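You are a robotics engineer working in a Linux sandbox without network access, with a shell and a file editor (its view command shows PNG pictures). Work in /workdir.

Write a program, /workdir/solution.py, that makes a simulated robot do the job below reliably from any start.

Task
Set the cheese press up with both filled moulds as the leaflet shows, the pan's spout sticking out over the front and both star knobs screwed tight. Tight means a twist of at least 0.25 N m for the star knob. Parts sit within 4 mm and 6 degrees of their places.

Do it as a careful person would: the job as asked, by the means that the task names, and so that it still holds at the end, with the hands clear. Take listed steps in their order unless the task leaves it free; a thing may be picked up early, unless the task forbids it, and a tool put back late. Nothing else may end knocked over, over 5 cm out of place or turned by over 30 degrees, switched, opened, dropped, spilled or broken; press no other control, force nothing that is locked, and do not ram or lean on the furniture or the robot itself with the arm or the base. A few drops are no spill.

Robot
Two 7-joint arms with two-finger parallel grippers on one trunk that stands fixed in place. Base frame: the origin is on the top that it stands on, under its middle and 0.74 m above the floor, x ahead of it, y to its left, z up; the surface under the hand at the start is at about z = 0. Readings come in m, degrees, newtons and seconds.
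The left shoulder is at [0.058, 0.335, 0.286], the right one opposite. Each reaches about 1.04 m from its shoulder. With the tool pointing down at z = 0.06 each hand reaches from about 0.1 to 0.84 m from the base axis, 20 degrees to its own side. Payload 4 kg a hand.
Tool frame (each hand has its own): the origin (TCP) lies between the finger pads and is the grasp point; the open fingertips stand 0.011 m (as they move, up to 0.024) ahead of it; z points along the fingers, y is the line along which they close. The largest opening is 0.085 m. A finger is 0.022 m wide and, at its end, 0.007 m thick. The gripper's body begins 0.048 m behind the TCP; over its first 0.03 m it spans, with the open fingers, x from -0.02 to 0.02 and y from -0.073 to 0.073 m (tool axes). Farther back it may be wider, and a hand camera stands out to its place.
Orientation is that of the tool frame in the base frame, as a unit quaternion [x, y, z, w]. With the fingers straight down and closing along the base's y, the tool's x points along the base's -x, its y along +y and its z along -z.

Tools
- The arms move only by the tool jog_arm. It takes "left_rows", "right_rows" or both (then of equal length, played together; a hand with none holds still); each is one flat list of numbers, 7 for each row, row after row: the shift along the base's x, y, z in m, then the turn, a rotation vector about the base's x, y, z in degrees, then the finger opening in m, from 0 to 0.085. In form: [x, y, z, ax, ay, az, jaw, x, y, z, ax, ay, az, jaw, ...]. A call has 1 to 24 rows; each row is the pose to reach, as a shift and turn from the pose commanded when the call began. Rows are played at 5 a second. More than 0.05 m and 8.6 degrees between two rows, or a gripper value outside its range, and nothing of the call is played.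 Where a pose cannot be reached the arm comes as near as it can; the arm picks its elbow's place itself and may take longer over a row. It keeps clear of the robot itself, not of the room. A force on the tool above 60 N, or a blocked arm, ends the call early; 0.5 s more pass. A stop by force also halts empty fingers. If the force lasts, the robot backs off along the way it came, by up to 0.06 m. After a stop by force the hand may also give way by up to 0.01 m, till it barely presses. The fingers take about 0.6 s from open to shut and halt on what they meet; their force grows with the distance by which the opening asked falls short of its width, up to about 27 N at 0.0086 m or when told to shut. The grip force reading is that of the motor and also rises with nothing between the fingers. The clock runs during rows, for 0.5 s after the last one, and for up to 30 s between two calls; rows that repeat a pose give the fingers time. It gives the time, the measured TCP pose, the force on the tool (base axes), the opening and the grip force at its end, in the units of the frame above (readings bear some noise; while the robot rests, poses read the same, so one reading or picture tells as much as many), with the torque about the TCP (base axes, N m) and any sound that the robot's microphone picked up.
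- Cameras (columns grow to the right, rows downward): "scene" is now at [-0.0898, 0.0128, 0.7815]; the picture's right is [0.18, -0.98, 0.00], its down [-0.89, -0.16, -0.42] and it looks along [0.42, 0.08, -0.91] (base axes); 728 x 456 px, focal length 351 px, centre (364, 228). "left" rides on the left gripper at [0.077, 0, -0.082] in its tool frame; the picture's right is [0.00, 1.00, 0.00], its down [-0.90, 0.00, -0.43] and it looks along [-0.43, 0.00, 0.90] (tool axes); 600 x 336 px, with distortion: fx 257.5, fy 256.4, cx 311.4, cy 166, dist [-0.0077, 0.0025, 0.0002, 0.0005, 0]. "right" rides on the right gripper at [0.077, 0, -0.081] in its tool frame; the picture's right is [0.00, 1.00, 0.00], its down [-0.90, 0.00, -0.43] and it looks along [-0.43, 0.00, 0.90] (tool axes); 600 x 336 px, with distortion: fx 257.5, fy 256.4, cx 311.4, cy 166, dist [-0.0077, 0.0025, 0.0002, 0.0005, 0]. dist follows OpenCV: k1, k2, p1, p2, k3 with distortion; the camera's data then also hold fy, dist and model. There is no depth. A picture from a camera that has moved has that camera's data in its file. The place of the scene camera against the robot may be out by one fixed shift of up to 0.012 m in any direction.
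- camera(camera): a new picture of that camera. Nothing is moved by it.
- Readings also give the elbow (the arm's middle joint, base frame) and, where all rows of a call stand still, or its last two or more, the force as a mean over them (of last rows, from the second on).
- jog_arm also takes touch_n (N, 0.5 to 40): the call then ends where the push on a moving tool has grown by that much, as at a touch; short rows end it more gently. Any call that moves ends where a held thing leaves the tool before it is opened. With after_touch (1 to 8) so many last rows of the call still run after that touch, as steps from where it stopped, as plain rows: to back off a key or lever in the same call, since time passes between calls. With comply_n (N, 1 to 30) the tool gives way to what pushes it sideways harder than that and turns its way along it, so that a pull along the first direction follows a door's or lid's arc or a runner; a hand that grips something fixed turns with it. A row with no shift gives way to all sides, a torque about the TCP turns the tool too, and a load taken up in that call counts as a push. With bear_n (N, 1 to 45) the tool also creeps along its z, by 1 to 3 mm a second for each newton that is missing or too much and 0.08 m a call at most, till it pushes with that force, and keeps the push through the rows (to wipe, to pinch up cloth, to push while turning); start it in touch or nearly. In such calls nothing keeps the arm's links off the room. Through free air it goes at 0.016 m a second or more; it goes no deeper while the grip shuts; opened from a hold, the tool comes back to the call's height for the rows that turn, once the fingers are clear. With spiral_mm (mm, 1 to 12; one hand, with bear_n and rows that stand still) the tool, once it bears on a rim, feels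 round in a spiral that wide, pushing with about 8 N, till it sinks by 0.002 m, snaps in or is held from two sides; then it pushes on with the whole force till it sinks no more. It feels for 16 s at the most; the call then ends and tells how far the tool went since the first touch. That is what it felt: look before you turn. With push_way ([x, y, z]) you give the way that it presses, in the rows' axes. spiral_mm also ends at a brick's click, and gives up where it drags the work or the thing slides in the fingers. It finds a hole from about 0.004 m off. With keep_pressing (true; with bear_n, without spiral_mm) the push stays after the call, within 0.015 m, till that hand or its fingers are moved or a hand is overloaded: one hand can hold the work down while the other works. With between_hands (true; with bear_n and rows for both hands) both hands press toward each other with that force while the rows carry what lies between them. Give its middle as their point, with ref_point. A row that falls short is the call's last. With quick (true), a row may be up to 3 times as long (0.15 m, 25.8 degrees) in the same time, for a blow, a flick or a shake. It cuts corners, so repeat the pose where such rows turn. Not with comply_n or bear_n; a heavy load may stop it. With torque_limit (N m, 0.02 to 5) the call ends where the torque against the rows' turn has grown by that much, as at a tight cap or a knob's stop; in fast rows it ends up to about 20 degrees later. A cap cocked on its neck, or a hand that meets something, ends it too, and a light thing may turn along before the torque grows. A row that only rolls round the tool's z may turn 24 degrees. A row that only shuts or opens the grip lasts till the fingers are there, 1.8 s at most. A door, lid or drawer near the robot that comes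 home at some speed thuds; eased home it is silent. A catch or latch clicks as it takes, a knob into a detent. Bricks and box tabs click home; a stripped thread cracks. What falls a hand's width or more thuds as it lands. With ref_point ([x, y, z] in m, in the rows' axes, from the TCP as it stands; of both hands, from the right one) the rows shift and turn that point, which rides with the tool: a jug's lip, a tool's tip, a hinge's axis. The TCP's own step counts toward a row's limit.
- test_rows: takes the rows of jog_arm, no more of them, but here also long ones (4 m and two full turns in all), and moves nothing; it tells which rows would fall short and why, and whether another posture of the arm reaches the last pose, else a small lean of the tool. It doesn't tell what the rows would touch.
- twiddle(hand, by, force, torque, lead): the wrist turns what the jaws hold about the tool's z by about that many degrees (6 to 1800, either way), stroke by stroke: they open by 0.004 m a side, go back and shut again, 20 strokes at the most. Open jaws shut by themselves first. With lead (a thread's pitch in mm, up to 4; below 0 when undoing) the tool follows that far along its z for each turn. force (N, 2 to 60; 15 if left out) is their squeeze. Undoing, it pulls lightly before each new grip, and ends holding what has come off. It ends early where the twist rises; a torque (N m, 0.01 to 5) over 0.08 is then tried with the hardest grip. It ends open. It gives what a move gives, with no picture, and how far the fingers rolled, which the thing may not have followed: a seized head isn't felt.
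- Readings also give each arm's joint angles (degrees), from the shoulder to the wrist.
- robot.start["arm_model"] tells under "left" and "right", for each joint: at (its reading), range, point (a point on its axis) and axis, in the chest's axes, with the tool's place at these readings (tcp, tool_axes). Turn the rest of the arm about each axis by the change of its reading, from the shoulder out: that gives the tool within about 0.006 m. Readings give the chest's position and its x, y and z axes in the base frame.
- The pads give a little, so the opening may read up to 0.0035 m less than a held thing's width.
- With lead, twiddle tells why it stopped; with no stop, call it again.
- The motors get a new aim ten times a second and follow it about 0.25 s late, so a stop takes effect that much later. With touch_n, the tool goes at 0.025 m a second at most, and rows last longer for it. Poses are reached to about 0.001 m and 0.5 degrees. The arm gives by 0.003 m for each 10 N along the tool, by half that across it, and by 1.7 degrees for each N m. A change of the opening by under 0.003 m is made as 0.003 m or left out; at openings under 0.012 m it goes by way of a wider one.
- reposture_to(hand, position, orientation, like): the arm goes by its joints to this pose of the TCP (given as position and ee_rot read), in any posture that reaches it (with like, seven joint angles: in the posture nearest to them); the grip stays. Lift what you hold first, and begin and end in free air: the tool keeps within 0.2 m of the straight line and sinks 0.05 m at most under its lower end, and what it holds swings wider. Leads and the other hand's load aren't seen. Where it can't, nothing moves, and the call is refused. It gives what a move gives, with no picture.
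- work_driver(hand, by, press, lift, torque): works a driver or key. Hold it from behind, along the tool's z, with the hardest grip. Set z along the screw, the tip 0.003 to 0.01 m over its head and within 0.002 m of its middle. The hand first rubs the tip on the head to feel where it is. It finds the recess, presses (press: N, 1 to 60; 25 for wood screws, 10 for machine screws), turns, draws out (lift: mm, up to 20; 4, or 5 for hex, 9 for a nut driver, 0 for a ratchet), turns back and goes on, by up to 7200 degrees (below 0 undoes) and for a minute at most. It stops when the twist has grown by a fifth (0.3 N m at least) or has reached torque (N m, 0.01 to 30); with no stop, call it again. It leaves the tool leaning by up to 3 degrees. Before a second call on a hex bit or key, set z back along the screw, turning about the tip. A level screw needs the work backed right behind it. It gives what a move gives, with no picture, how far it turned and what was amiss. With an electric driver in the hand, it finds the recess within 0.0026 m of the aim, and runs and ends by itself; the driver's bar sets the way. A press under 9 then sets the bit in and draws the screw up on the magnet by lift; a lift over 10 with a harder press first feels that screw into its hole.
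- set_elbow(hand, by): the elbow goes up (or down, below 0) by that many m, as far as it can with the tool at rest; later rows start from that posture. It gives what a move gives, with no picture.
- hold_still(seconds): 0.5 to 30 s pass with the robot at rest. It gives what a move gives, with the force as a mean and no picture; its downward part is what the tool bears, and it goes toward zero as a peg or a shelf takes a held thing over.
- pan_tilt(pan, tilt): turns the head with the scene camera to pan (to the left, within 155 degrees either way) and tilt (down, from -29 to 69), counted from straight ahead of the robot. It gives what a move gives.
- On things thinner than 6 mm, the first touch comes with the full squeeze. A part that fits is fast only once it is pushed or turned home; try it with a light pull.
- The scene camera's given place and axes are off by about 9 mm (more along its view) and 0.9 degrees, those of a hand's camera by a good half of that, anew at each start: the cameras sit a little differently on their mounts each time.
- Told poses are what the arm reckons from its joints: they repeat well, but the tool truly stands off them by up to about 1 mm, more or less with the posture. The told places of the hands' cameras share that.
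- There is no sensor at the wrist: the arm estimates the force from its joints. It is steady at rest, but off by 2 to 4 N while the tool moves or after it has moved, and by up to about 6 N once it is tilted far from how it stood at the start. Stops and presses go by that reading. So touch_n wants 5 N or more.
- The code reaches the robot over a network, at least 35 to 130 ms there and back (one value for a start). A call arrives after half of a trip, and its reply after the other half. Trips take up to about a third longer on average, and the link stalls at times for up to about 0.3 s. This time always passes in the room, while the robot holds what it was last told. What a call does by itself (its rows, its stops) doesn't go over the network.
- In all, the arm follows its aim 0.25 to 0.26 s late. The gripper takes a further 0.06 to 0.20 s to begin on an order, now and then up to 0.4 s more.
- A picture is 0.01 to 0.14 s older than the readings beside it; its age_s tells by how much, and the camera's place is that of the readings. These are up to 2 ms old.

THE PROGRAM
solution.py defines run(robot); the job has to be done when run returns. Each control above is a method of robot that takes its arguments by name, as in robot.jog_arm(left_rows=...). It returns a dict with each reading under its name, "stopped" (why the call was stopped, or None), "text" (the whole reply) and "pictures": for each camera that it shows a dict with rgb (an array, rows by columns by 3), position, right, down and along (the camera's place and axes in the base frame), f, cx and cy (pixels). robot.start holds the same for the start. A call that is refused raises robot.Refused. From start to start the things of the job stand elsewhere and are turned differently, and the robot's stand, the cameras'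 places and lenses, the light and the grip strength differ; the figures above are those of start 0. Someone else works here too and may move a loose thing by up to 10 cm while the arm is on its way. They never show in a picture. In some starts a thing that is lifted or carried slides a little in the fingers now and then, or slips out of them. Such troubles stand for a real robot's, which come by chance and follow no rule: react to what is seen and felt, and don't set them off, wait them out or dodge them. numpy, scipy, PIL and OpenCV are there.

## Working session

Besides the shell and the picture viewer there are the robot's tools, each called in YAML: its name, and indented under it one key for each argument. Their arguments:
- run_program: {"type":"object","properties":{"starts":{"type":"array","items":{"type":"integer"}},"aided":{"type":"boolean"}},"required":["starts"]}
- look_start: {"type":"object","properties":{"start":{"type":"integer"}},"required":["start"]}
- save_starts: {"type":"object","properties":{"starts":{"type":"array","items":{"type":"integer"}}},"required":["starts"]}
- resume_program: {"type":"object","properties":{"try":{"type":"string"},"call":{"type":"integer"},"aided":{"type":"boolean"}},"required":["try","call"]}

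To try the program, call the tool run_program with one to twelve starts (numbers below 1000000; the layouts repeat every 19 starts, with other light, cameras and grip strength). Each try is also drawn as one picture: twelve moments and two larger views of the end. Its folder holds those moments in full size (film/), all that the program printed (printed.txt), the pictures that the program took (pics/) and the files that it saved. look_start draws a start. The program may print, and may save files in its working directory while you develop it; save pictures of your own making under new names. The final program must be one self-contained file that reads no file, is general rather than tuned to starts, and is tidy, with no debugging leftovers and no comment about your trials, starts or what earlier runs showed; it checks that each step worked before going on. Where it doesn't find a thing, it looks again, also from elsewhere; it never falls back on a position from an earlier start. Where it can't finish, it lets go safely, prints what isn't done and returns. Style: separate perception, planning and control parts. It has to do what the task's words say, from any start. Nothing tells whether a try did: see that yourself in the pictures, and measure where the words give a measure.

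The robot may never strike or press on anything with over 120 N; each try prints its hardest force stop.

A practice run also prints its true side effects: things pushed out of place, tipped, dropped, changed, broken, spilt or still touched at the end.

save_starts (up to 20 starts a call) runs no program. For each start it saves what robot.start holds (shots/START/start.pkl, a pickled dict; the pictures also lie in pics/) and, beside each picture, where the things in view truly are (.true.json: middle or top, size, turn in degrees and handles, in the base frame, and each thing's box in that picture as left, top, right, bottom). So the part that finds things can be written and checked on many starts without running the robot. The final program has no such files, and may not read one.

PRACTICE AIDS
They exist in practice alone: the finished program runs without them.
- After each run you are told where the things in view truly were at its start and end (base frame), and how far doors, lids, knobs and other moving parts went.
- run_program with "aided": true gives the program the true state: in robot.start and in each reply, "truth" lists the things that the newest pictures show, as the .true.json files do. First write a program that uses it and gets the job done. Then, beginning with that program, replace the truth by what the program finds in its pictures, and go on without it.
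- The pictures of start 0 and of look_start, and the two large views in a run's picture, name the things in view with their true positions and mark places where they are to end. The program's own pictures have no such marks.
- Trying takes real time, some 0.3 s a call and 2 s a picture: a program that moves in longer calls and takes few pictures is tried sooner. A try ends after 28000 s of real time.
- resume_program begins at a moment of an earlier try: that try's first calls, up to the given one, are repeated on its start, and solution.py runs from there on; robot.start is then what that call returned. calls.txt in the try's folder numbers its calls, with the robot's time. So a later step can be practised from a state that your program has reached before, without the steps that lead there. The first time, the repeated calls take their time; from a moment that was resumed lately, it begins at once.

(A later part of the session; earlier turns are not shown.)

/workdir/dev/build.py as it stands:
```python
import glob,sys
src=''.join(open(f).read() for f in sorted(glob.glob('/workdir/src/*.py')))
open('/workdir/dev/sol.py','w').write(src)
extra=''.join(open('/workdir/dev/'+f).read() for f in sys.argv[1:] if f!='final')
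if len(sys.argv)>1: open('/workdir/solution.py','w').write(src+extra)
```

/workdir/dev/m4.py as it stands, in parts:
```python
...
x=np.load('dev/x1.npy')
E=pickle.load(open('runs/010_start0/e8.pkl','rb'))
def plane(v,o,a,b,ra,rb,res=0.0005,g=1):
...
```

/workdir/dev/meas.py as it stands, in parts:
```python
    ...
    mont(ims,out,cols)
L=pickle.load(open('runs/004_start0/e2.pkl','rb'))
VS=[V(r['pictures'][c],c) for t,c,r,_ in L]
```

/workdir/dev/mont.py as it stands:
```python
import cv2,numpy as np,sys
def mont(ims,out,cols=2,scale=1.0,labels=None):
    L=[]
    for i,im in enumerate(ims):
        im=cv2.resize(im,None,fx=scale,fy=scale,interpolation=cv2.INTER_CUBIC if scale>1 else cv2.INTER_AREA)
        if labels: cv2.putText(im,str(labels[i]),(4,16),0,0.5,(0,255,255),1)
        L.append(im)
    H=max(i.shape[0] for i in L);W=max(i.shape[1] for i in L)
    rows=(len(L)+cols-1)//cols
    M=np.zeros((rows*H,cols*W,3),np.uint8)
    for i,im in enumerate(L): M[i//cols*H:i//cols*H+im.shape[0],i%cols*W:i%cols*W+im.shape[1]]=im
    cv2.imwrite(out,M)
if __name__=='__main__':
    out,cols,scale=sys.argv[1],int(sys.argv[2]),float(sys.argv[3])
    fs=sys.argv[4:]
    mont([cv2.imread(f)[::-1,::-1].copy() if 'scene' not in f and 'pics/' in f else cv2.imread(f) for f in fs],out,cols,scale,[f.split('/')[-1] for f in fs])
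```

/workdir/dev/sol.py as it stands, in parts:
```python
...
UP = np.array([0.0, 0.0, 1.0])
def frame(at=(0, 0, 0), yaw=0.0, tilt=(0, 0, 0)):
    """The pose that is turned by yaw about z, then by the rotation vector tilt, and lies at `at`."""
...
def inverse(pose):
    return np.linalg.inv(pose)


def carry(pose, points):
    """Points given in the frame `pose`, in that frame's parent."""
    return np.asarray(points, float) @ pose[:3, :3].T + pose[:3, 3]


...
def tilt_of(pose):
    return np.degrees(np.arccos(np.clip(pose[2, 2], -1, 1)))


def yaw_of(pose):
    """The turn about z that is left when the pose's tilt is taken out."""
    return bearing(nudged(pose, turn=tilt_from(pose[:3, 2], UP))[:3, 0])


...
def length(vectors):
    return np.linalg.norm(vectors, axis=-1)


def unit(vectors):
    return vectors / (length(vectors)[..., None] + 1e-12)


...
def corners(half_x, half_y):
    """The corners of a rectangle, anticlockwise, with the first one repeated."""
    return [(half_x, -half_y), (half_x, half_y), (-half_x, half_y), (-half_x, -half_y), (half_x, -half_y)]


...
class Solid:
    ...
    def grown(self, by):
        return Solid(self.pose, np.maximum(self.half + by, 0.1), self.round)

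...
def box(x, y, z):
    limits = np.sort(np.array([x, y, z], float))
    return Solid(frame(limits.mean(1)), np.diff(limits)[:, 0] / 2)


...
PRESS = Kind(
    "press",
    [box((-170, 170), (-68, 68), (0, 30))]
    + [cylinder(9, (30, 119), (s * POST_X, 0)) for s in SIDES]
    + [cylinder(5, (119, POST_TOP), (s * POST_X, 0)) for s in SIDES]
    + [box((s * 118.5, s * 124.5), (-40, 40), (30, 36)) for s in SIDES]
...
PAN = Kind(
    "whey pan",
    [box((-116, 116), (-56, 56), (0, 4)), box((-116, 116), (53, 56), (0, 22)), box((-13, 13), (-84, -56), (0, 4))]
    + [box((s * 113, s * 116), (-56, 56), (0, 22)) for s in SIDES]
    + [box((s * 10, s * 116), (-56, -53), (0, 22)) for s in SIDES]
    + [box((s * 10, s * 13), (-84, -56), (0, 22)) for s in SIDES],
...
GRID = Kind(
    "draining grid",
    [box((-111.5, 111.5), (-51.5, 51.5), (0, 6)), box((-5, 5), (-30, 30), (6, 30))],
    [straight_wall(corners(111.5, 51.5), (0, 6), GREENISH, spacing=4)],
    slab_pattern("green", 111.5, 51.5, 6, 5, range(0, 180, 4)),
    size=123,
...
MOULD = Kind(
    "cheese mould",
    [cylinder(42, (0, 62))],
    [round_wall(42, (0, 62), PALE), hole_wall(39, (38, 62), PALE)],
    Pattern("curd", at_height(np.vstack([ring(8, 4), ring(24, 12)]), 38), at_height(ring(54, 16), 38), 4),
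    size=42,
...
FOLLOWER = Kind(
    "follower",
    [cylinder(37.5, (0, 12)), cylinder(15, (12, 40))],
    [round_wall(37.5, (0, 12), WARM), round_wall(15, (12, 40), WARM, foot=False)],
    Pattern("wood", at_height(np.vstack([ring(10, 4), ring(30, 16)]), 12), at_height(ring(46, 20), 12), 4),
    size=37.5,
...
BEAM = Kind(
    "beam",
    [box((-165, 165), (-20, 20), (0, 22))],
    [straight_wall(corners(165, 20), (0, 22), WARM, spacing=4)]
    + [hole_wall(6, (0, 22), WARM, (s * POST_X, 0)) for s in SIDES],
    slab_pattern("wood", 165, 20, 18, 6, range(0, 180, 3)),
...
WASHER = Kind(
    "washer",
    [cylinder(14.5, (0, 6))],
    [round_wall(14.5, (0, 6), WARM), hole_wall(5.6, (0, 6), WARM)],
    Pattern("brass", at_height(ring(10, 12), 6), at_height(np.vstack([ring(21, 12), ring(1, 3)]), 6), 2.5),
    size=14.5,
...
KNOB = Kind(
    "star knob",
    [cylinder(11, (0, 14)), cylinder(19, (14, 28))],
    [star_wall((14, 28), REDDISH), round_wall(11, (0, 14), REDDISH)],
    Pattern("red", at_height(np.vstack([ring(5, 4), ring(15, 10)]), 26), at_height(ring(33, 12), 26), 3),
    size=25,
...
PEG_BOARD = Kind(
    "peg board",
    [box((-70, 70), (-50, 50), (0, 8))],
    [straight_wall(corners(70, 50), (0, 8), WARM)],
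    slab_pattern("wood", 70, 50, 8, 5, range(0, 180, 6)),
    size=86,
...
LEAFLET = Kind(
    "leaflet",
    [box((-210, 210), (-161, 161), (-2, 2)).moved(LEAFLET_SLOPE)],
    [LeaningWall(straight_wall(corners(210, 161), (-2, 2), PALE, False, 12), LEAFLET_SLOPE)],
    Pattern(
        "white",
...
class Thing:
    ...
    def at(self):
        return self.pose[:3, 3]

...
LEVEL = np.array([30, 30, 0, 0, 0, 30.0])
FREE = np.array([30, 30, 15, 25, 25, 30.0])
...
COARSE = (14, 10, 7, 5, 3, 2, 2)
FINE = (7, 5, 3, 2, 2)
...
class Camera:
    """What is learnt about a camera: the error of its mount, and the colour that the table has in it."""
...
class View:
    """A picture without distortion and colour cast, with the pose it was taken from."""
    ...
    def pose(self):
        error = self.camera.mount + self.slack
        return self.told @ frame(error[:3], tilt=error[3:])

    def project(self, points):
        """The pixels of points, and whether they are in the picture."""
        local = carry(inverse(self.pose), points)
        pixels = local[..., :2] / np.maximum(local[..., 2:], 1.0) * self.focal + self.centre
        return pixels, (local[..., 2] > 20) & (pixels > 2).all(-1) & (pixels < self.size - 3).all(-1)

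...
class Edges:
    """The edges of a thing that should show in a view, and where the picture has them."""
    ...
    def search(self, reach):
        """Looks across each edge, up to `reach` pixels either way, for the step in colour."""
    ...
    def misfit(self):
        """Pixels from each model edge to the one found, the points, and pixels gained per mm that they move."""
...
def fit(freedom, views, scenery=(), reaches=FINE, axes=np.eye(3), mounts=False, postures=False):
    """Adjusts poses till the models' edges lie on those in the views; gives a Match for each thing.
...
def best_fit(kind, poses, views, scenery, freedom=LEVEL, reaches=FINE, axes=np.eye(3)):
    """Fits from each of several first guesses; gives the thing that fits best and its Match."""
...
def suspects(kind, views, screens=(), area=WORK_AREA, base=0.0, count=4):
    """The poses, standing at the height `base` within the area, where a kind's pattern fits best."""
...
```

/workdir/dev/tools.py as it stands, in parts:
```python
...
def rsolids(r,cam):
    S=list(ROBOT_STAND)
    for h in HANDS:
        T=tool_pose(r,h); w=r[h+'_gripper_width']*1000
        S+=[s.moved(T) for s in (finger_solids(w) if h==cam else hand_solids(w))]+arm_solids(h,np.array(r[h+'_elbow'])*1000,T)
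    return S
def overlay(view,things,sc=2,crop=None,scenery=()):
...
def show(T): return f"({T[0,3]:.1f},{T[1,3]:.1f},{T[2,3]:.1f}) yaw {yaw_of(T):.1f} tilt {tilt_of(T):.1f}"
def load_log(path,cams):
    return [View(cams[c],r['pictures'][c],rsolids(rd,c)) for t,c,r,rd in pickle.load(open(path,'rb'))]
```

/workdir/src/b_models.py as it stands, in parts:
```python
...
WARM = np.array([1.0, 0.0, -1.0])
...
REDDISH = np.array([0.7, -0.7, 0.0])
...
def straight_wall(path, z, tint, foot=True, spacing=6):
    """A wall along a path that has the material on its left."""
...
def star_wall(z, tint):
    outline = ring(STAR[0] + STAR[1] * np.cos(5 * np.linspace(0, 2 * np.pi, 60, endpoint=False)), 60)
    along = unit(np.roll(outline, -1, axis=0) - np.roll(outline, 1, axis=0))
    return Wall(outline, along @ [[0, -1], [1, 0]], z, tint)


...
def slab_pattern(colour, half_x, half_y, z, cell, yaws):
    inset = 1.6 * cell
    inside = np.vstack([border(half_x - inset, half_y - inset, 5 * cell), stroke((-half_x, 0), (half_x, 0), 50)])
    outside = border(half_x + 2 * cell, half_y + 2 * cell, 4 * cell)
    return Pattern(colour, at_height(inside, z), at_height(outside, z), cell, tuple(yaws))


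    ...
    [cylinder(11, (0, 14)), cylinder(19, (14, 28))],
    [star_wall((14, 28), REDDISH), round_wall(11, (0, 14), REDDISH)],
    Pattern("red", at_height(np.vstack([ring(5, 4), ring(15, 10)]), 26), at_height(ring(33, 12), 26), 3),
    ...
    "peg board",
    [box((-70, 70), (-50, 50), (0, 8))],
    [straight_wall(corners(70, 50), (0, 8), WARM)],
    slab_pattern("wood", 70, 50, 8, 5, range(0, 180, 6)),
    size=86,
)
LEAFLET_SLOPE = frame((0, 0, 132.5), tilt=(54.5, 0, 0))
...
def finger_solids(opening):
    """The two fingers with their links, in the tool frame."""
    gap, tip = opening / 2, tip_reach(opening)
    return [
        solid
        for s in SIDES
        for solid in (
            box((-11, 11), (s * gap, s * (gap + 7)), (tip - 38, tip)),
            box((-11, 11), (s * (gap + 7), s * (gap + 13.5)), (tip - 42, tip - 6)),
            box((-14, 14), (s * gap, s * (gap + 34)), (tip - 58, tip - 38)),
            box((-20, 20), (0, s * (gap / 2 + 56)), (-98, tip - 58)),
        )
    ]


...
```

```bash
cd /workdir; cat > dev/p2.py <<'E'
from tools import *
import glob
NAMES={'whey pan':PAN,'draining grid':GRID,'filled cheese mould':MOULD,'wooden follower':FOLLOWER,'thick washer':WASHER,'press beam':BEAM,'star knob':KNOB,'leaflet':LEAFLET}
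def load(s):
    f=sorted(glob.glob(f'runs/*_start{s}/survey.pkl'))[-1]; L=pickle.load(open(f,'rb'))
    cams={c:Camera() for c in ('scene','left','right')}
    V=[]
    for t,c,r,rd in L:
        v=View(cams[c],r['pictures'][c],rsolids(rd,c)); v.tag=t; v.name=c; V.append(v)
    truth={}
    for t,c,r,rd in L:
        tr=r.get('truth',[]); tr=tr['things'] if isinstance(tr,dict) else tr
        for x in tr: truth[(x['name'],tuple(x['centre']))]=x
    return V,cams,list(truth.values())
def terr(t,truth):
    c=carry(t.pose,{PAN:(0,-14,11),GRID:(0,0,15),MOULD:(0,0,31),FOLLOWER:(0,0,20),WASHER:(0,0,3),BEAM:(0,0,11),KNOB:(1,0,14),LEAFLET:(0,0,133)}.get(t.kind,(0,0,0)))
    T=[x for x in truth if NAMES.get(x['name']) is t.kind]
    if not T: return None
    x=min(T,key=lambda x:length(np.array(x['centre'])*1000-c)); return c-np.array(x['centre'])*1000,x
if __name__=='__main__':
  for s in map(int,sys.argv[1:]):
    V,cams,truth=load(s); t0=time.time()
    leaf=Thing(LEAFLET,suspects(LEAFLET,V,count=1)[0]); press=Thing(PRESS,suspects(PRESS,V,[leaf],count=1)[0])
    far=[v for v in V if length(v.pose[:3,3]-press.at)>290]
    m=fit({press:LEVEL},far,reaches=COARSE,mounts=True)[press]
    m2=fit({press:LEVEL},V,mounts=True,postures=True)[press]
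    print('start',s,show(press.pose),round(m.share,2),round(m2.share,2),*[c.mount for c in cams.values()],round(time.time()-t0,1))
    TH=[press]
    for k,n in ((LEAFLET,1),(PEG_BOARD,1),(BEAM,1),(PAN,1),(GRID,1),(MOULD,2),(FOLLOWER,2),(KNOB,2),(WASHER,2)):
        t0=time.time(); R=[]
        for p in suspects(k,V,[t for t in TH if t.kind is LEAFLET],count=n+2):
            P=[p,p@frame(yaw=180)] if k is PAN else [p@frame(yaw=a) for a in(0,24,48)] if k is KNOB else [p]
            t,m=best_fit(k,P,V,TH,FREE if k in(KNOB,WASHER) else LEVEL,COARSE if k is LEAFLET else FINE); R.append((m.share,t,m))
        o=sorted(R,key=lambda r:-r[0]); TH+=[r[1] for r in o[:n]]
        print(' ',k.name,round(time.time()-t0,1),' | '.join(f"{sh:.2f}/{m.expected:.0f} "+(f"{terr(t,truth)[0].round(1)} y{yaw_of(t.pose):.0f}/{terr(t,truth)[1]['yaw']:.0f} t{tilt_of(t.pose):.0f}" if terr(t,truth) and length(terr(t,truth)[0])<40 else str(t.at.round())) for sh,t,m in R))
    mont([overlay(v,TH,1.4)[:470,:840] for v in V if v.tag!='start'][0:12:2],'v/a.png',2)
E
python dev/build.py; python dev/p2.py 1 3 4 10 12 2
```

```text
start 1 (315.5,-50.3,0.0) yaw 90.1 tilt 0.0 0.87 0.94 [  1.52  -0.49 -13.38   1.05   0.13  -0.76] [-1.81  2.2   7.18  0.33  0.64 -0.37] [ 2.13  0.28  4.46  0.51 -0.25 -0.16] 3.4
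  leaflet 2.1 0.61/554 [1.1 1.4 0. ] y-92/-92 t0 | 0.40/591 [689. -99.   0.] | 0.14/428 [ 744. -102.    0.]
  peg board 1.7 0.20/165 [ 767. -616.    0.] | 0.36/1041 [ 504. -146.    0.] | 0.37/390 [317.  78.   0.]
  beam 2.1 0.72/1700 [2.  0.8 0. ] y112/111 t0 | 0.21/528 [361. -43.   0.] | 0.06/622 [ 362. -118.    0.]
  whey pan 2.3 0.77/1905 [0.5 0.1 0. ] y-80/-80 t0 | 0.23/388 [ 82. 540.   0.] | 0.18/519 [  47. -637.    0.]
  draining grid 2.2 0.85/1458 [1.3 1.6 0. ] y75/-105 t0 | 0.34/1100 [367. 346.   0.] | 0.39/1081 [483. 316.   0.]
  cheese mould 2.0 0.87/1121 [-0.1 -1.6  0. ] y6/-40 t0 | 0.86/617 [ 0.  -1.9  0. ] y5/-53 t0 | 0.18/193 [ 785. -651.    0.] | 0.03/954 [ 447. -391.    0.]
  follower 2.1 0.71/680 [ 2.  -2.4  0. ] y1/170 t0 | 0.61/1188 [ 1.4 -2.   0. ] y-12/-90 t0 | 0.15/635 [572. 349.   0.] | 0.10/467 [657.  96.   0.]
  star knob 3.8 0.65/800 [-1.1 -1.1 -0.3] y26/114 t12 | 0.58/835 [ 4.3 -1.7 -2.6] y-7/-133 t9 | 0.19/57 [359. 652.  -0.] | 0.49/59 [ 204. -728.  -16.]
  washer 2.3 0.87/763 [1.3 0.3 1.7] y-11/172 t4 | 0.87/534 [ 1.4 -1.2  0.7] y6/9 t1 | 0.34/53 [ 793. -597.    1.] | 0.18/218 [ 708. -521.    9.]
start 3 (315.2,249.5,0.0) yaw 90.0 tilt 0.0 0.84 0.87 [-7.98  8.41 -9.42 -0.34 -0.55  0.49] [-2.51 -0.97 -2.68  0.27 -0.09  0.06] [ 1.64  2.72  0.56 -0.14 -0.02 -0.43] 3.4
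  leaflet 2.1 0.67/568 [ 2.  -3.9  0. ] y-93/-92 t0 | 0.54/559 [690. 141.   0.] | 0.13/356 [750.   8.   0.]
  peg board 1.8 0.55/163 [316. 375.   0.] | 0.42/1122 [484. 105.   0.] | 0.39/1121 [499. 173.   0.]
  beam 2.1 0.88/1500 [3.  1.4 0. ] y91/-89 t0 | 0.00/0 [362. 246.   0.] | 0.13/1109 [366. 286.   0.]
  whey pan 2.0 0.68/620 [-0.1  1.6  0. ] y-116/-116 t0 | 0.11/231 [  40. -614.    0.] | 0.17/230 [  49. -539.    0.]
  draining grid 1.9 0.92/910 [1.4 2.2 0. ] y95/-85 t0 | 0.52/862 [502. 569.   0.] | 0.34/509 [371. 677.   0.]
  cheese mould 2.4 0.84/886 [-0.4 -2.3  0. ] y-5/77 t0 | 0.10/869 [-25.9 -28.2   0. ] y-2/-81 t0 | 0.06/1109 [265. 111.   0.] | 0.08/1626 [443. 186.   0.]
  follower 2.2 0.67/997 [ 2.  -2.8  0. ] y-3/-2 t0 | 0.64/1284 [ 1.  -1.7  0. ] y13/-178 t0 | 0.18/749 [598. 391.   0.] | 0.23/281 [594. 657.   0.]
  star knob 4.1 0.55/952 [ 4.7  0.2 -3.3] y36/-90 t8 | 0.52/945 [ 4.1 -0.8 -4. ] y31/-95 t9 | 0.00/46 [224. 711.   0.] | 0.02/278 [ 767. -513.    2.]
  washer 2.3 0.90/706 [1. 0. 1.] y1/-168 t2 | 0.79/387 [3.2 0.8 0.6] y9/58 t2 | 0.26/263 [ 686. -235.   17.] | 0.78/390 [2.9 0.7 1.4] y1/58 t3
start 4 (315.5,-49.8,0.0) yaw 90.0 tilt 0.0 0.92 0.95 [ 5.6   2.64 -6.32  0.47  0.85 -1.43] [ 3.1  -1.41  2.72  0.24  0.34  0.3 ] [ 0.77  2.04  5.91  0.01 -0.62 -0.02] 3.5
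  leaflet 2.1 0.82/517 [1.5 0.2 0. ] y-90/-90 t0 | 0.60/549 [ 693. -146.    0.] | 0.13/421 [ 749. -185.    0.]
  peg board 1.9 0.40/1034 [ 484. -195.    0.] | 0.38/1085 [ 484. -126.    0.] | 0.69/150 [ 315. -175.    0.]
  beam 2.1 0.94/2140 [2.2 0.1 0. ] y3/-177 t0 | 0.00/0 [362. -48.   0.] | 0.51/342 [269. -38.   0.]
  whey pan 2.3 0.67/1845 [1.8 1.3 0. ] y-111/-111 t0 | 0.07/484 [  40. -590.    0.] | 0.26/647 [804. 615.   0.]
  draining grid 2.0 0.84/1589 [2.4 0.9 0. ] y79/-101 t0 | 0.44/1449 [637. 184.   0.] | 0.38/1146 [659. 302.   0.]
  cheese mould 2.0 0.93/875 [-0.4 -1.4  0. ] y4/-55 t0 | 0.95/830 [-0.5 -0.5  0. ] y-6/-75 t0 | 0.11/1483 [186. -30.   0.] | 0.28/322 [ 772. -647.    0.]
  follower 2.2 0.70/1321 [ 1.  -1.4  0. ] y3/-41 t0 | 0.66/1259 [-0.2 -0.1  0. ] y-0/146 t0 | 0.10/1284 [ 513. -204.    0.] | 0.25/318 [732.  91.   0.]
  star knob 3.6 0.56/851 [ 4.6 -0.5 -3.8] y23/-103 t9 | 0.74/702 [2.2 1.3 0.2] y33/-19 t9 | 0.27/34 [332. 682.   5.] | 0.21/235 [493. 653.  -2.]
  washer 2.2 0.88/711 [1.3 0.2 1.6] y5/34 t1 | 0.91/107 [-0.5 -0.7  0.2] y-7/108 t4 | 0.21/293 [ 705. -523.   24.] | 0.19/222 [ 737. -529.   13.]
start 10 (314.8,-150.2,0.0) yaw 90.1 tilt 0.0 0.91 0.95 [ 2.    2.88  0.1   0.82 -0.39  0.33] [-0.93 -2.93  3.92  0.16 -0.54 -0.35] [-5.6  -1.26  3.66  0.59  0.81 -0.1 ] 3.3
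  leaflet 1.9 0.76/540 [0.7 0.1 0. ] y-91/-91 t0 | 0.51/592 [ 685. -202.    0.] | 0.20/376 [ 796. -293.    0.]
  peg board 1.7 0.45/938 [ 498. -226.    0.] | 0.38/294 [ 315. -280.    0.] | 0.45/893 [ 498. -295.    0.]
  beam 1.9 0.84/2026 [1.5 1.1 0. ] y81/-99 t0 | 0.54/1495 [606. 248.   0.] | 0.81/124 [ 363. -158.    0.]
  whey pan 2.3 0.67/2007 [-0.7  0.8  0. ] y-97/-97 t0 | 0.11/418 [ 81. 442.   0.] | 0.09/642 [ 16. 192.   0.]
  draining grid 2.1 0.79/1490 [0.2 1.6 0. ] y107/-73 t0 | 0.38/1383 [338. 104.   0.] | 0.36/1490 [452. 140.   0.]
  cheese mould 2.0 0.85/510 [ 0.  -2.3  0. ] y-8/25 t0 | 0.85/935 [-1.1 -1.3  0. ] y-3/-70 t0 | 0.03/250 [  61. -364.    0.] | 0.05/566 [52. -8.  0.]
  follower 2.0 0.68/847 [ 1.2 -1.6  0. ] y-5/-177 t0 | 0.70/1132 [ 0.3 -1.6  0. ] y3/94 t0 | 0.16/1003 [569.   7.   0.] | 0.22/371 [ 726. -650.    0.]
  star knob 3.7 0.58/746 [ 5.  -0.5 -3.8] y38/-90 t12 | 0.65/583 [ 1.8 -1.4 -1.6] y40/-87 t10 | 0.15/209 [749. 521.  -6.] | 0.11/209 [754. 524.  -9.]
  washer 2.2 0.85/726 [ 0.5 -0.3  1.4] y9/47 t5 | 0.79/493 [ 0.6 -0.   0.9] y11/-141 t3 | 0.26/213 [ 714. -634.    6.] | 0.42/214 [ 689. -631.   25.]
start 12 (315.7,149.7,0.0) yaw 89.9 tilt 0.0 0.89 0.93 [ 1.2   4.87 -7.88 -0.06  0.56 -0.5 ] [ 0.23 -9.97 -4.1   0.14  0.21 -0.06] [-2.61  4.76 -5.15  0.08  0.07 -0.23] 3.3
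  leaflet 2.1 0.67/627 [ 1.8 -4.6  0. ] y-90/-90 t0 | 0.49/634 [679. 106.   0.] | 0.17/548 [719.  64.   0.]
  peg board 1.8 0.43/343 [315. 279.   0.] | 0.64/162 [317.  25.   0.] | 0.40/1306 [484.  74.   0.]
  beam 1.9 0.89/1666 [3.  1.2 0. ] y94/94 t0 | 0.00/0 [362. 150.   0.] | 0.78/39 [272. 155.   0.]
  whey pan 2.1 0.68/1360 [1.6 1.1 0. ] y-78/-78 t0 | 0.17/404 [  61. -443.    0.] | 0.25/427 [ 65. 718.   0.]
  draining grid 2.1 0.94/1799 [1.8 1.7 0. ] y87/87 t0 | 0.44/1410 [407. 364.   0.] | 0.43/1207 [534. 477.   0.]
  cheese mould 2.1 0.91/1515 [ 1.  -1.2  0. ] y7/-72 t0 | 0.83/731 [-1.6 -2.2  0. ] y5/-99 t0 | 0.10/787 [ 342. -338.    0.] | 0.15/784 [ 347. -350.    0.]
  follower 1.9 0.55/707 [ 1.4 -2.4  0. ] y-1/134 t0 | 0.57/709 [-0.2 -3.1  0. ] y-6/-23 t0 | 0.10/767 [600. 348.   0.] | 0.17/420 [575. 626.   0.]
  star knob 4.0 0.57/1146 [ 2.5 -1.4 -0.6] y31/-168 t11 | 0.64/1019 [1.  2.3 0.3] y72/18 t9 | 0.50/38 [ 334. -687.    4.] | 0.00/322 [ 602. -150.    0.]
  washer 2.2 0.30/186 [ 791. -482.   -5.] | 0.30/223 [ 758. -465.   22.] | 0.50/782 [ 0.9 -0.8  0.5] y-17/21 t28 | 0.24/267 [ 759. -450.  -10.]
start 2 (314.5,50.5,0.0) yaw 90.1 tilt 0.0 0.87 0.95 [ 1.92  2.29  1.56  0.84  0.4  -0.3 ] [-4.58 -0.31 -2.64  0.05  0.34 -0.11] [-5.39  0.37 -0.53  0.29 -0.01  0.03] 3.2
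  leaflet 2.0 0.71/588 [-0.1 -3.3  0. ] y-93/-93 t0 | 0.54/652 [683. -22.   0.] | 0.56/525 [ 672. -238.    0.]
  peg board 1.8 0.40/1229 [483. -25.   0.] | 0.39/1147 [483. -94.   0.] | 0.58/239 [315. -71.   0.]
  beam 2.0 0.94/2055 [0.8 1.2 0. ] y4/4 t0 | 0.00/0 [362.  54.   0.] | 0.70/1950 [517. 165.   0.]
  whey pan 2.0 0.60/1190 [-0.9  1.5  0. ] y-97/-96 t0 | 0.08/447 [  29. -496.    0.] | 0.19/420 [  64. -541.    0.]
  draining grid 1.9 0.85/1351 [-0.   1.8  0. ] y156/-24 t0 | 0.32/1176 [419. 481.   0.] | 0.33/1369 [529. 433.   0.]
  cheese mould 1.9 0.91/732 [ 0.1 -0.4  0. ] y-6/-68 t0 | 0.93/1005 [-1.3 -0.5  0. ] y4/0 t0 | 0.09/405 [ 774. -571.    0.] | 0.09/412 [784. 510.   0.]
  follower 2.0 0.59/1085 [ 0.2 -0.2  0. ] y-18/-116 t0 | 0.76/663 [ 0.6 -1.2  0. ] y4/-111 t0 | 0.20/989 [478. 153.   0.] | 0.19/468 [740. 187.   0.]
  star knob 3.7 0.56/961 [ 3.2  0.3 -3.6] y37/-90 t6 | 0.56/994 [ 3.3  1.1 -4.2] y35/-92 t7 | 0.20/300 [622. 717.  -4.] | 0.15/75 [ 304. -698.    1.]
  washer 2.3 0.94/652 [-0.6 -0.3  2.1] y-5/-111 t25 | 0.86/524 [-0.8  0.2  1.4] y-2/-157 t1 | 0.28/157 [ 786. -499.    3.] | 0.39/232 [ 709. -419.   24.]
```

View /workdir/v/a.png

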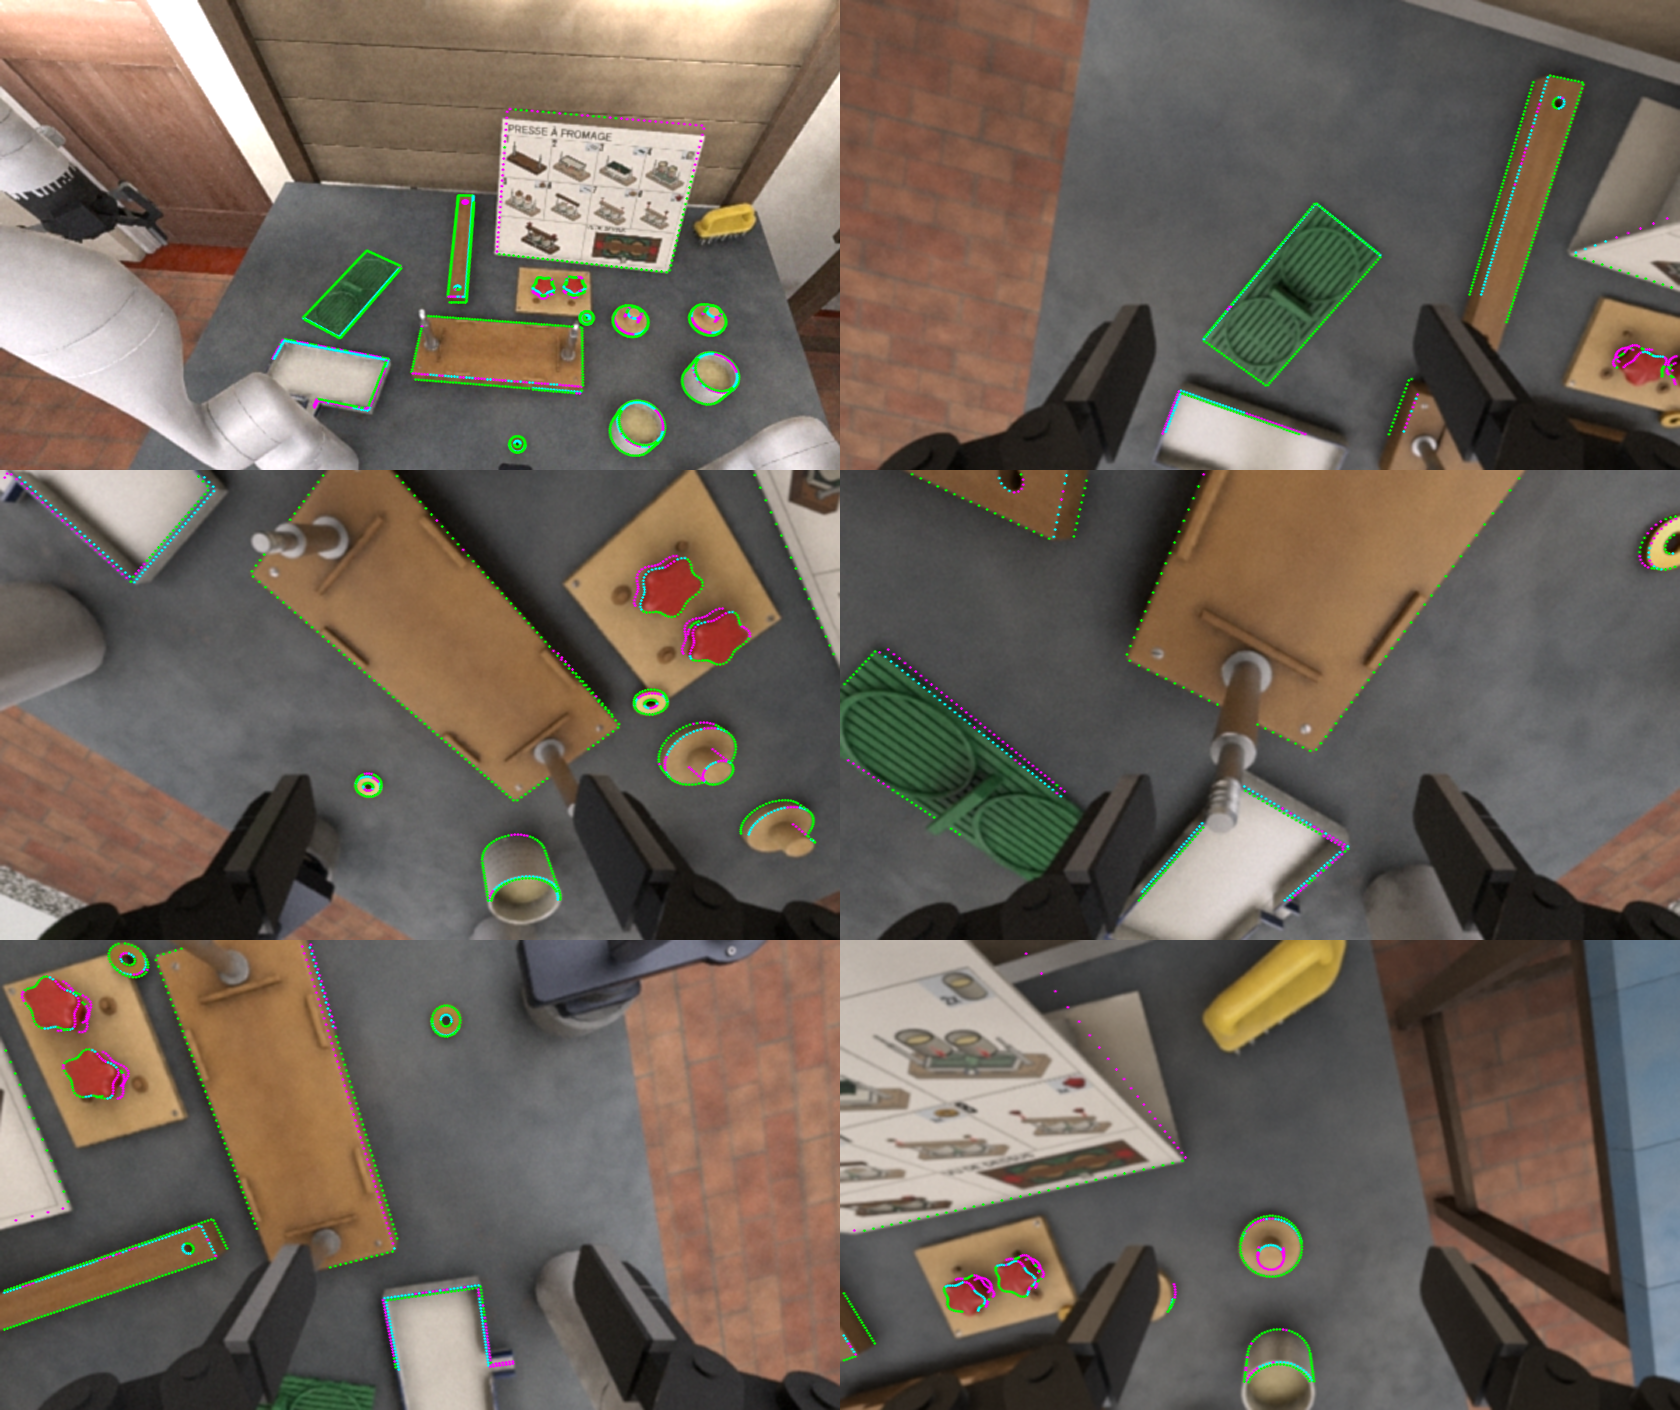

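```bash
cd /workdir; cat > dev/p3.py <<'E'
from p2 import *
def ortho(v,T,hx,hy,res,a=(1,0,0),b=(0,1,0),step=10):
    s=np.arange(-hx,hx,res); t=np.arange(hy,-hy,-res)
    P=carry(T,s[None,:,None]*np.array(a)+t[:,None,None]*np.array(b)); uv=v.project(P)[0].astype(np.float32)
    im=np.clip(cv2.remap(v.image,uv[...,0],uv[...,1],cv2.INTER_CUBIC)[:,:,::-1]*95,0,255).astype(np.uint8).copy()
    for k in range(-int(hx//step),int(hx//step)+1):
        c=min(int((k*step+hx)/res),im.shape[1]-1); im[::6,c]=(0,255,255); cv2.putText(im,str(k*step),(c,10),0,0.33,(255,255,255))
    for k in range(-int(hy//step),int(hy//step)+1):
        r=min(int((hy-k*step)/res),im.shape[0]-1); im[r,::6]=(0,255,255); cv2.putText(im,str(k*step),(0,r),0,0.33,(255,255,255))
    return im
if __name__=='__main__':
    cams={c:Camera() for c in ('scene','left','right')}
    V=load_log('runs/004_start0/e2.pkl',cams)
    press=Thing(PRESS,frame((265,0,0),90)); fit({press:LEVEL},V[:8]+V[22:26],reaches=COARSE,mounts=True)
    E=load_log('runs/010_start0/e8.pkl',cams)
    def side(v,c,hx=35,hy=25):
        d=unit((c-v.pose[:3,3])*[1,1,0]); return ortho(v,frame(c),hx,hy,0.16,(d[1],-d[0],0),(0,0,1),5)
    k=np.array([464,-70,28.])
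    ims=[ortho(V[0],frame((440,-110,8),90),100,70,0.45),ortho(V[20],frame((464,-70,30),90),35,35,0.16,step=5),side(E[0],k),side(E[0],np.array([434,-140,28.])),side(V[27],np.array([470,-324,20.]),45,25),ortho(V[19],frame((400,110,6),90),100,70,0.45)]
    mont(ims,'v/a.png',3)
E
python dev/p3.py
```

```text
(no output)
```

View /workdir/v/a.png

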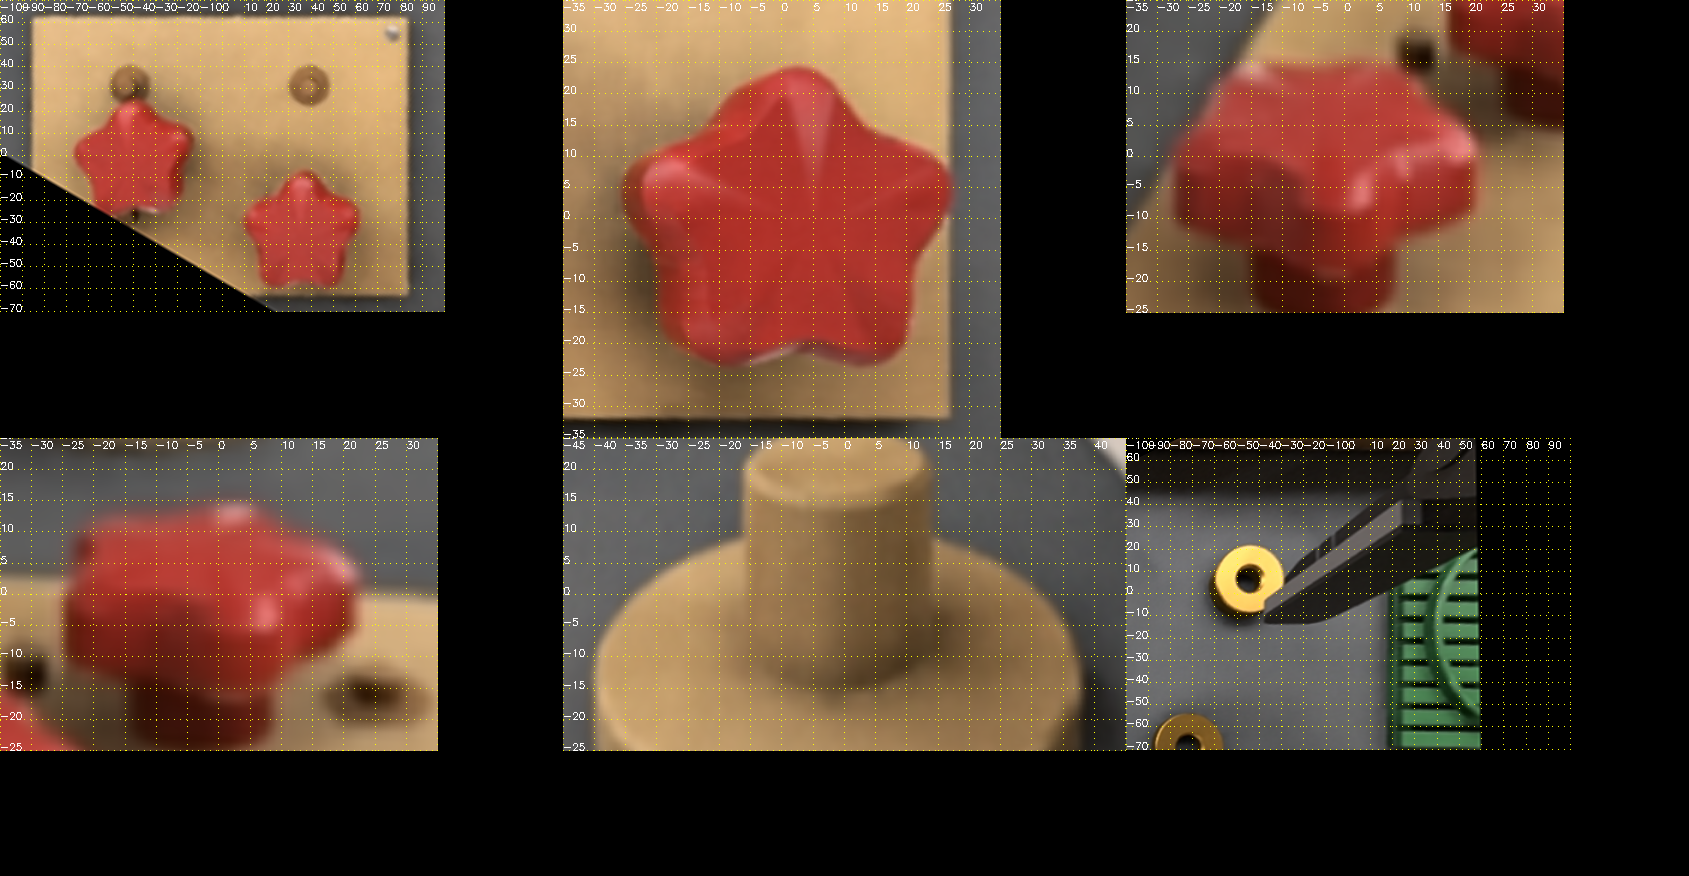

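```bash
cd /workdir; python - <<'E'
p='src/b_models.py'; s=open(p).read()
s=s.replace('''    [box((-70, 70), (-50, 50), (0, 8))],
    [straight_wall(corners(70, 50), (0, 8), WARM)],
    slab_pattern("wood", 70, 50, 8, 5, range(0, 180, 6)),
    size=86,''','''    [box((-85, 85), (-62.5, 62.5), (0, 8))],
    [straight_wall(corners(85, 62.5), (0, 8), WARM)],
    slab_pattern("wood", 85, 62.5, 8, 5, range(0, 180, 5)),
    size=105,''')
s=s.replace("star_wall((14, 28), REDDISH)","star_wall((15, 26), REDDISH)")
s=s.replace('''            box((-14, 14), (s * gap, s * (gap + 34)), (tip - 58, tip - 38)),
            box((-20, 20), (0, s * (gap / 2 + 56)), (-98, tip - 58)),''','''            box((-14, 14), (s * gap, s * (gap + 25)), (tip - 45, tip - 38)),
            box((-15, 15), (s * gap, s * (gap + 35)), (tip - 62, tip - 45)),
            box((-20, 20), (0, s * (gap / 2 + 56)), (-98, tip - 62)),''')
open(p,'w').write(s)
E
cat > dev/p4.py <<'E'
from p2 import *
from collections import defaultdict
import dataclasses
def truth_things(V,truth,press):
    TH=[]
    for x in truth:
        k=NAMES.get(x['name'])
        if k is None: continue
        off={PAN:(0,-14,11),GRID:(0,0,15),MOULD:(0,0,31),FOLLOWER:(0,0,20),WASHER:(0,0,3),BEAM:(0,0,11),KNOB:(0,0,14),LEAFLET:(0,0,132.5)}[k]
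        T=frame(np.array(x['centre'])*1000,x['yaw'])@frame(-np.array(off,float))
        if x['tilt']>3: continue
        if k in (KNOB,WASHER): T[2,3]=x['foot_top_z'][0]*1000
        t=Thing(k,T)
        if k is KNOB: t=best_fit(k,[T@frame(yaw=a) for a in (0,24,48)],V,[press])[0]
        TH.append(t)
    return TH
if __name__=='__main__':
  rows=defaultdict(list); errs=[]
  for s in map(int,sys.argv[1:]):
    V,cams,truth=load(s)
    leaf=Thing(LEAFLET,suspects(LEAFLET,V,count=1)[0]); press=Thing(PRESS,suspects(PRESS,V,[leaf],count=1)[0])
    fit({press:LEVEL},[v for v in V if length(v.pose[:3,3]-press.at)>290],reaches=COARSE,mounts=True)
    V=[v for v in V if v.name!='scene']
    TH=[press]+truth_things(V,truth,press)
    TH.append(best_fit(PEG_BOARD,suspects(PEG_BOARD,V,[leaf],count=1),V,TH)[0])
    M=fit({t:LEVEL for t in TH if t.kind is not LEAFLET},V,TH,(5,3,2,2),mounts=True,postures=True)
    fit({t:LEVEL for t in TH if t.kind is LEAFLET},V,TH)
    print(s,show(press.pose),*[c.mount for c in cams.values()][1:]); print('   ',*[f"{t.kind.name[-6:]} {M[t].share:.2f} {terr(t,truth)[0][:2].round(1) if terr(t,truth) else ''}" for t in M if t.kind is not PRESS])
    for t in TH:
        for wi,w in enumerate(t.kind.walls):
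            for v in V:
                tt=Thing(t.kind,t.pose); W=t.kind.walls; t.kind.walls=[w]
                e=Edges(tt,v,[x.grown(.5) for o in TH if o is not t for x in o.solids]); t.kind.walls=W
                if not len(e.points): continue
                e.search(6 if t.kind is LEAFLET else 3); mis,_,sl=e.misfit(); sl=sl@t.pose[:3,:3]
                P,A,AC=e.points,e.along,e.across
                if t.kind is LEAFLET: R=LEAFLET_SLOPE; P=carry(inverse(R),P); A=A@R[:3,:3]; sl=sl@R[:3,:3]; w0=w.wall
                else: w0=w
                out=np.where(np.abs(A[:,2:])>0.5,AC,np.cross(A,UP)); top=np.abs(P[:,2]-w0.z[1])<1e-3; bot=np.abs(P[:,2]-w0.z[0])<1e-3
                g=(sl*out).sum(1); isx=np.abs(out[:,0])>0.99 if t.kind in(PRESS,PAN,GRID,BEAM,PEG_BOARD,LEAFLET) and not(t.kind is BEAM and wi) else np.zeros(len(P),bool)
                F=np.c_[g*isx,g*~isx,sl[:,2]*top,sl[:,2]*bot,np.ones(len(P))]
                if t.kind is KNOB and wi==0: F[:,0]=g*np.cos(5*np.arctan2(P[:,1],P[:,0]))
                if t.kind is LEAFLET: F=np.c_[g*isx,g*(out[:,1]>.9),g*(out[:,1]<-.9),sl[:,2]*P[:,1]/161,sl[:,2]]
                ok=e.found&(e.weights==1); rows[t.kind.name,wi].append(np.c_[F,mis][ok])
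  for k,R in rows.items():
    R=np.vstack(R); w=np.ones(len(R))
    for i in range(8):
        x=np.linalg.solve(R[:,:5].T@(R[:,:5]*w[:,None])+np.eye(5)*2,R[:,:5].T@(R[:,5]*w)); r=R[:,5]-R[:,:5]@x; w=1/(1+(r/0.5)**2)
    print(k,len(R),'dx,dy/r,ztop,zbot,px',x,'med',np.median(np.abs(R[:,5])).round(2),'->',np.median(np.abs(r)).round(2))
E
python dev/build.py; python dev/p4.py 1 3 4 10 12 2 8 9
```

```text
1 (315.4,-50.5,0.0) yaw 90.0 tilt 0.0 [-2.69  1.01  7.86  0.13  0.74 -0.34] [ 2.53 -0.94  4.39  0.37 -0.29 -0.14]
    ey pan 0.81 [ 0.8 -0.1] g grid 0.94 [0.8 1.5]  mould 0.86 [-0.3 -2. ] llower 0.72 [ 1.8 -3.2] washer 0.85 [ 1.2 -2.1]  mould 0.87 [-0.2 -2.7] llower 0.68 [ 1.2 -1.9] washer 0.91 [1.6 0.3] beam 0.87 [1.6 0.8] r knob 0.74 [ 2.2 -2.4] r knob 0.74 [-2.1 -1.3]  board 0.86 
3 (315.3,249.5,0.0) yaw 90.0 tilt 0.0 [-2.39 -1.47 -2.04  0.21 -0.11  0.03] [ 1.47  3.6   0.94  0.09  0.   -0.42]
    ey pan 0.74 [-0.3  0.6] g grid 0.87 [1.  2.1]  mould 0.73 [-0.9 -1.2] llower 0.68 [ 0.8 -1.5] washer 0.81 [3.1 1.4]  mould 0.83 [-0.3 -2.6] llower 0.69 [ 1.8 -3.1] washer 0.91 [1.3 0.3] beam 0.90 [2.5 1.2] r knob 0.61 [ 3.5 -1.8] r knob 0.63 [ 2.5 -2.5]  board 0.87 
4 (315.5,-49.8,0.0) yaw 90.0 tilt 0.0 [ 2.65 -2.57  3.09  0.09  0.37  0.28] [ 1.56  1.1   5.94 -0.1  -0.71 -0.03]
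    ey pan 0.75 [1.8 1.3] g grid 0.87 [2.3 1.6]  mould 0.95 [-0.6 -0.9] llower 0.66 [-0.2 -0.1] washer 0.89 [1.9 0.2]  mould 0.95 [-0.2 -2.2] llower 0.67 [ 1.  -1.9] beam 0.96 [1.9 0.3] r knob 0.68 [ 2.6 -1.2] r knob 0.86 [ 2.6 -1. ] washer 0.92 [-0.8 -1.3]  board 0.89 
10 (314.8,-150.3,0.0) yaw 90.0 tilt 0.0 [-2.15 -2.17  4.98  0.44 -0.39 -0.27] [-5.35 -2.06  3.61  0.51  0.78 -0.08]
    ey pan 0.80 [-0.1  0.5] g grid 0.89 [0.6 1. ]  mould 0.83 [-1.3 -1.5] llower 0.70 [-0.  -2.1] washer 0.88 [ 0.9 -0.3]  mould 0.86 [-0.1 -3.2] llower 0.74 [ 1.5 -1.9] washer 0.88 [ 0.9 -0.2] beam 0.91 [1.6 0.6] r knob 0.68 [ 3.4 -1. ] r knob 0.61 [ 2.2 -1.5]  board 0.90 
12 (315.8,150.2,0.0) yaw 89.9 tilt 0.0 [  0.17 -10.07  -3.61   0.17   0.21  -0.04] [-2.22  4.68 -4.78  0.2   0.11 -0.26]
    ey pan 0.75 [1.8 1.5] g grid 0.95 [1.8 1.9]  mould 0.93 [ 1.  -0.7] llower 0.69 [ 0.4 -2.6] washer 0.35 [-0.9  1.1]  mould 0.78 [-1.1 -1.5] llower 0.66 [ 1.4 -2.4] beam 0.91 [2.9 1.3] r knob 0.75 [ 0.5 -2.5] r knob 0.80 [2.3 0.6]  board 0.84 
2 (314.8,50.5,0.0) yaw 90.0 tilt 0.0 [-4.95 -0.91 -2.45 -0.01  0.38 -0.08] [-4.8   0.47 -0.51  0.32 -0.09  0.07]
    ey pan 0.60 [-0.4  1.3] g grid 0.78 [0.4 2.1]  mould 0.91 [-1.4 -0.6] llower 0.75 [ 0.7 -0.3] washer 0.83 [-1.2  0.1]  mould 0.92 [-0.1 -0.8] llower 0.74 [ 1.  -1.7] beam 0.96 [1.1 1.2] r knob 0.66 [1.2 0.2] r knob 0.72 [ 0.9 -1.1]  board 0.87 
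8 (315.5,-149.4,0.0) yaw 89.9 tilt 0.0 [-9.04  3.24 -2.78 -0.27 -0.02 -0.07] [-5.97  3.1  -2.45  0.02 -0.05 -0.13]
    ey pan 0.78 [1.6 2. ] g grid 0.89 [1.8 1.8]  mould 0.90 [-0.7 -0.5] llower 0.76 [ 1.  -0.9] washer 0.91 [-0.4  0.6]  mould 0.86 [-0.5 -1.4] llower 0.79 [ 0.5 -1.6] washer 0.88 [ 0.9 -0. ] beam 0.88 [3.  1.3] r knob 0.62 [ 1.7 -0.1] r knob 0.65 [ 3.5 -0.2]  board 0.89 
9 (265.0,199.9,0.0) yaw 90.0 tilt 0.0 [  0.17  -0.19 -14.4   -0.28  -0.54   0.32] [0.22 0.16 1.78 0.29 0.19 0.73]
    ey pan 0.76 [-0.   0.6] g grid 0.95 [0.5 1.9]  mould 0.88 [-1.1 -1.4] llower 0.70 [-0.4 -2.1] washer 0.88 [0.7 0.2]  mould 0.77 [-1.7 -1.8] llower 0.70 [ 0.2 -1.9] washer 0.84 [ 1.2 -0.8] beam 0.92 [2.  1.6] r knob 0.68 [ 2.8 -1.1] r knob 0.68 [-2.6  1. ]  board 0.91 
('press', 0) 12584 dx,dy/r,ztop,zbot,px [ 0.42  0.16 -0.63  0.72 -0.15] med 0.21 -> 0.17
('whey pan', 0) 3464 dx,dy/r,ztop,zbot,px [-1.09 -0.94  0.14  0.    1.57] med 0.98 -> 0.36
('whey pan', 1) 3186 dx,dy/r,ztop,zbot,px [ 0.4   0.24 -0.3   0.   -0.16] med 0.18 -> 0.18
('draining grid', 0) 7560 dx,dy/r,ztop,zbot,px [ 0.36  0.23 -0.42  2.36 -0.05] med 0.24 -> 0.18
('cheese mould', 0) 6671 dx,dy/r,ztop,zbot,px [ 0.    0.32 -0.28  1.55  0.15] med 0.33 -> 0.2
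('cheese mould', 1) 1972 dx,dy/r,ztop,zbot,px [ 0.   -0.53 -0.43  0.    0.58] med 0.19 -> 0.16
('follower', 0) 7579 dx,dy/r,ztop,zbot,px [ 0.    0.38 -0.69  2.2  -0.21] med 0.37 -> 0.22
('follower', 1) 1625 dx,dy/r,ztop,zbot,px [ 0.   -0.33 -0.04  0.   -0.34] med 0.78 -> 0.46
('washer', 0) 4589 dx,dy/r,ztop,zbot,px [ 0.    0.63 -0.47  2.97 -0.25] med 0.3 -> 0.19
('washer', 1) 944 dx,dy/r,ztop,zbot,px [ 0.    0.03 -0.97  0.    0.27] med 0.24 -> 0.18
('beam', 0) 8583 dx,dy/r,ztop,zbot,px [ 0.24  0.09 -0.26  0.36  0.06] med 0.12 -> 0.11
('beam', 1) 397 dx,dy/r,ztop,zbot,px [ 0.    0.31 -0.7   0.    0.48] med 0.47 -> 0.27
('beam', 2) 311 dx,dy/r,ztop,zbot,px [ 0.    0.37 -0.69  0.    0.43] med 0.47 -> 0.26
('star knob', 0) 8821 dx,dy/r,ztop,zbot,px [-0.36 -0.29 -0.3   0.31 -0.46] med 0.8 -> 0.39
('leaflet', 0) 2660 dx,dy/r,ztop,zbot,px [ 0.9   0.   -0.5   0.58  1.35] med 0.28 -> 0.22
('peg board', 0) 7476 dx,dy/r,ztop,zbot,px [ 0.05  0.51 -0.31  1.75 -0.25] med 0.27 -> 0.18
('star knob', 1) 213 dx,dy/r,ztop,zbot,px [ 0.    0.48  0.    0.48 -0.1 ] med 0.41 -> 0.38
```

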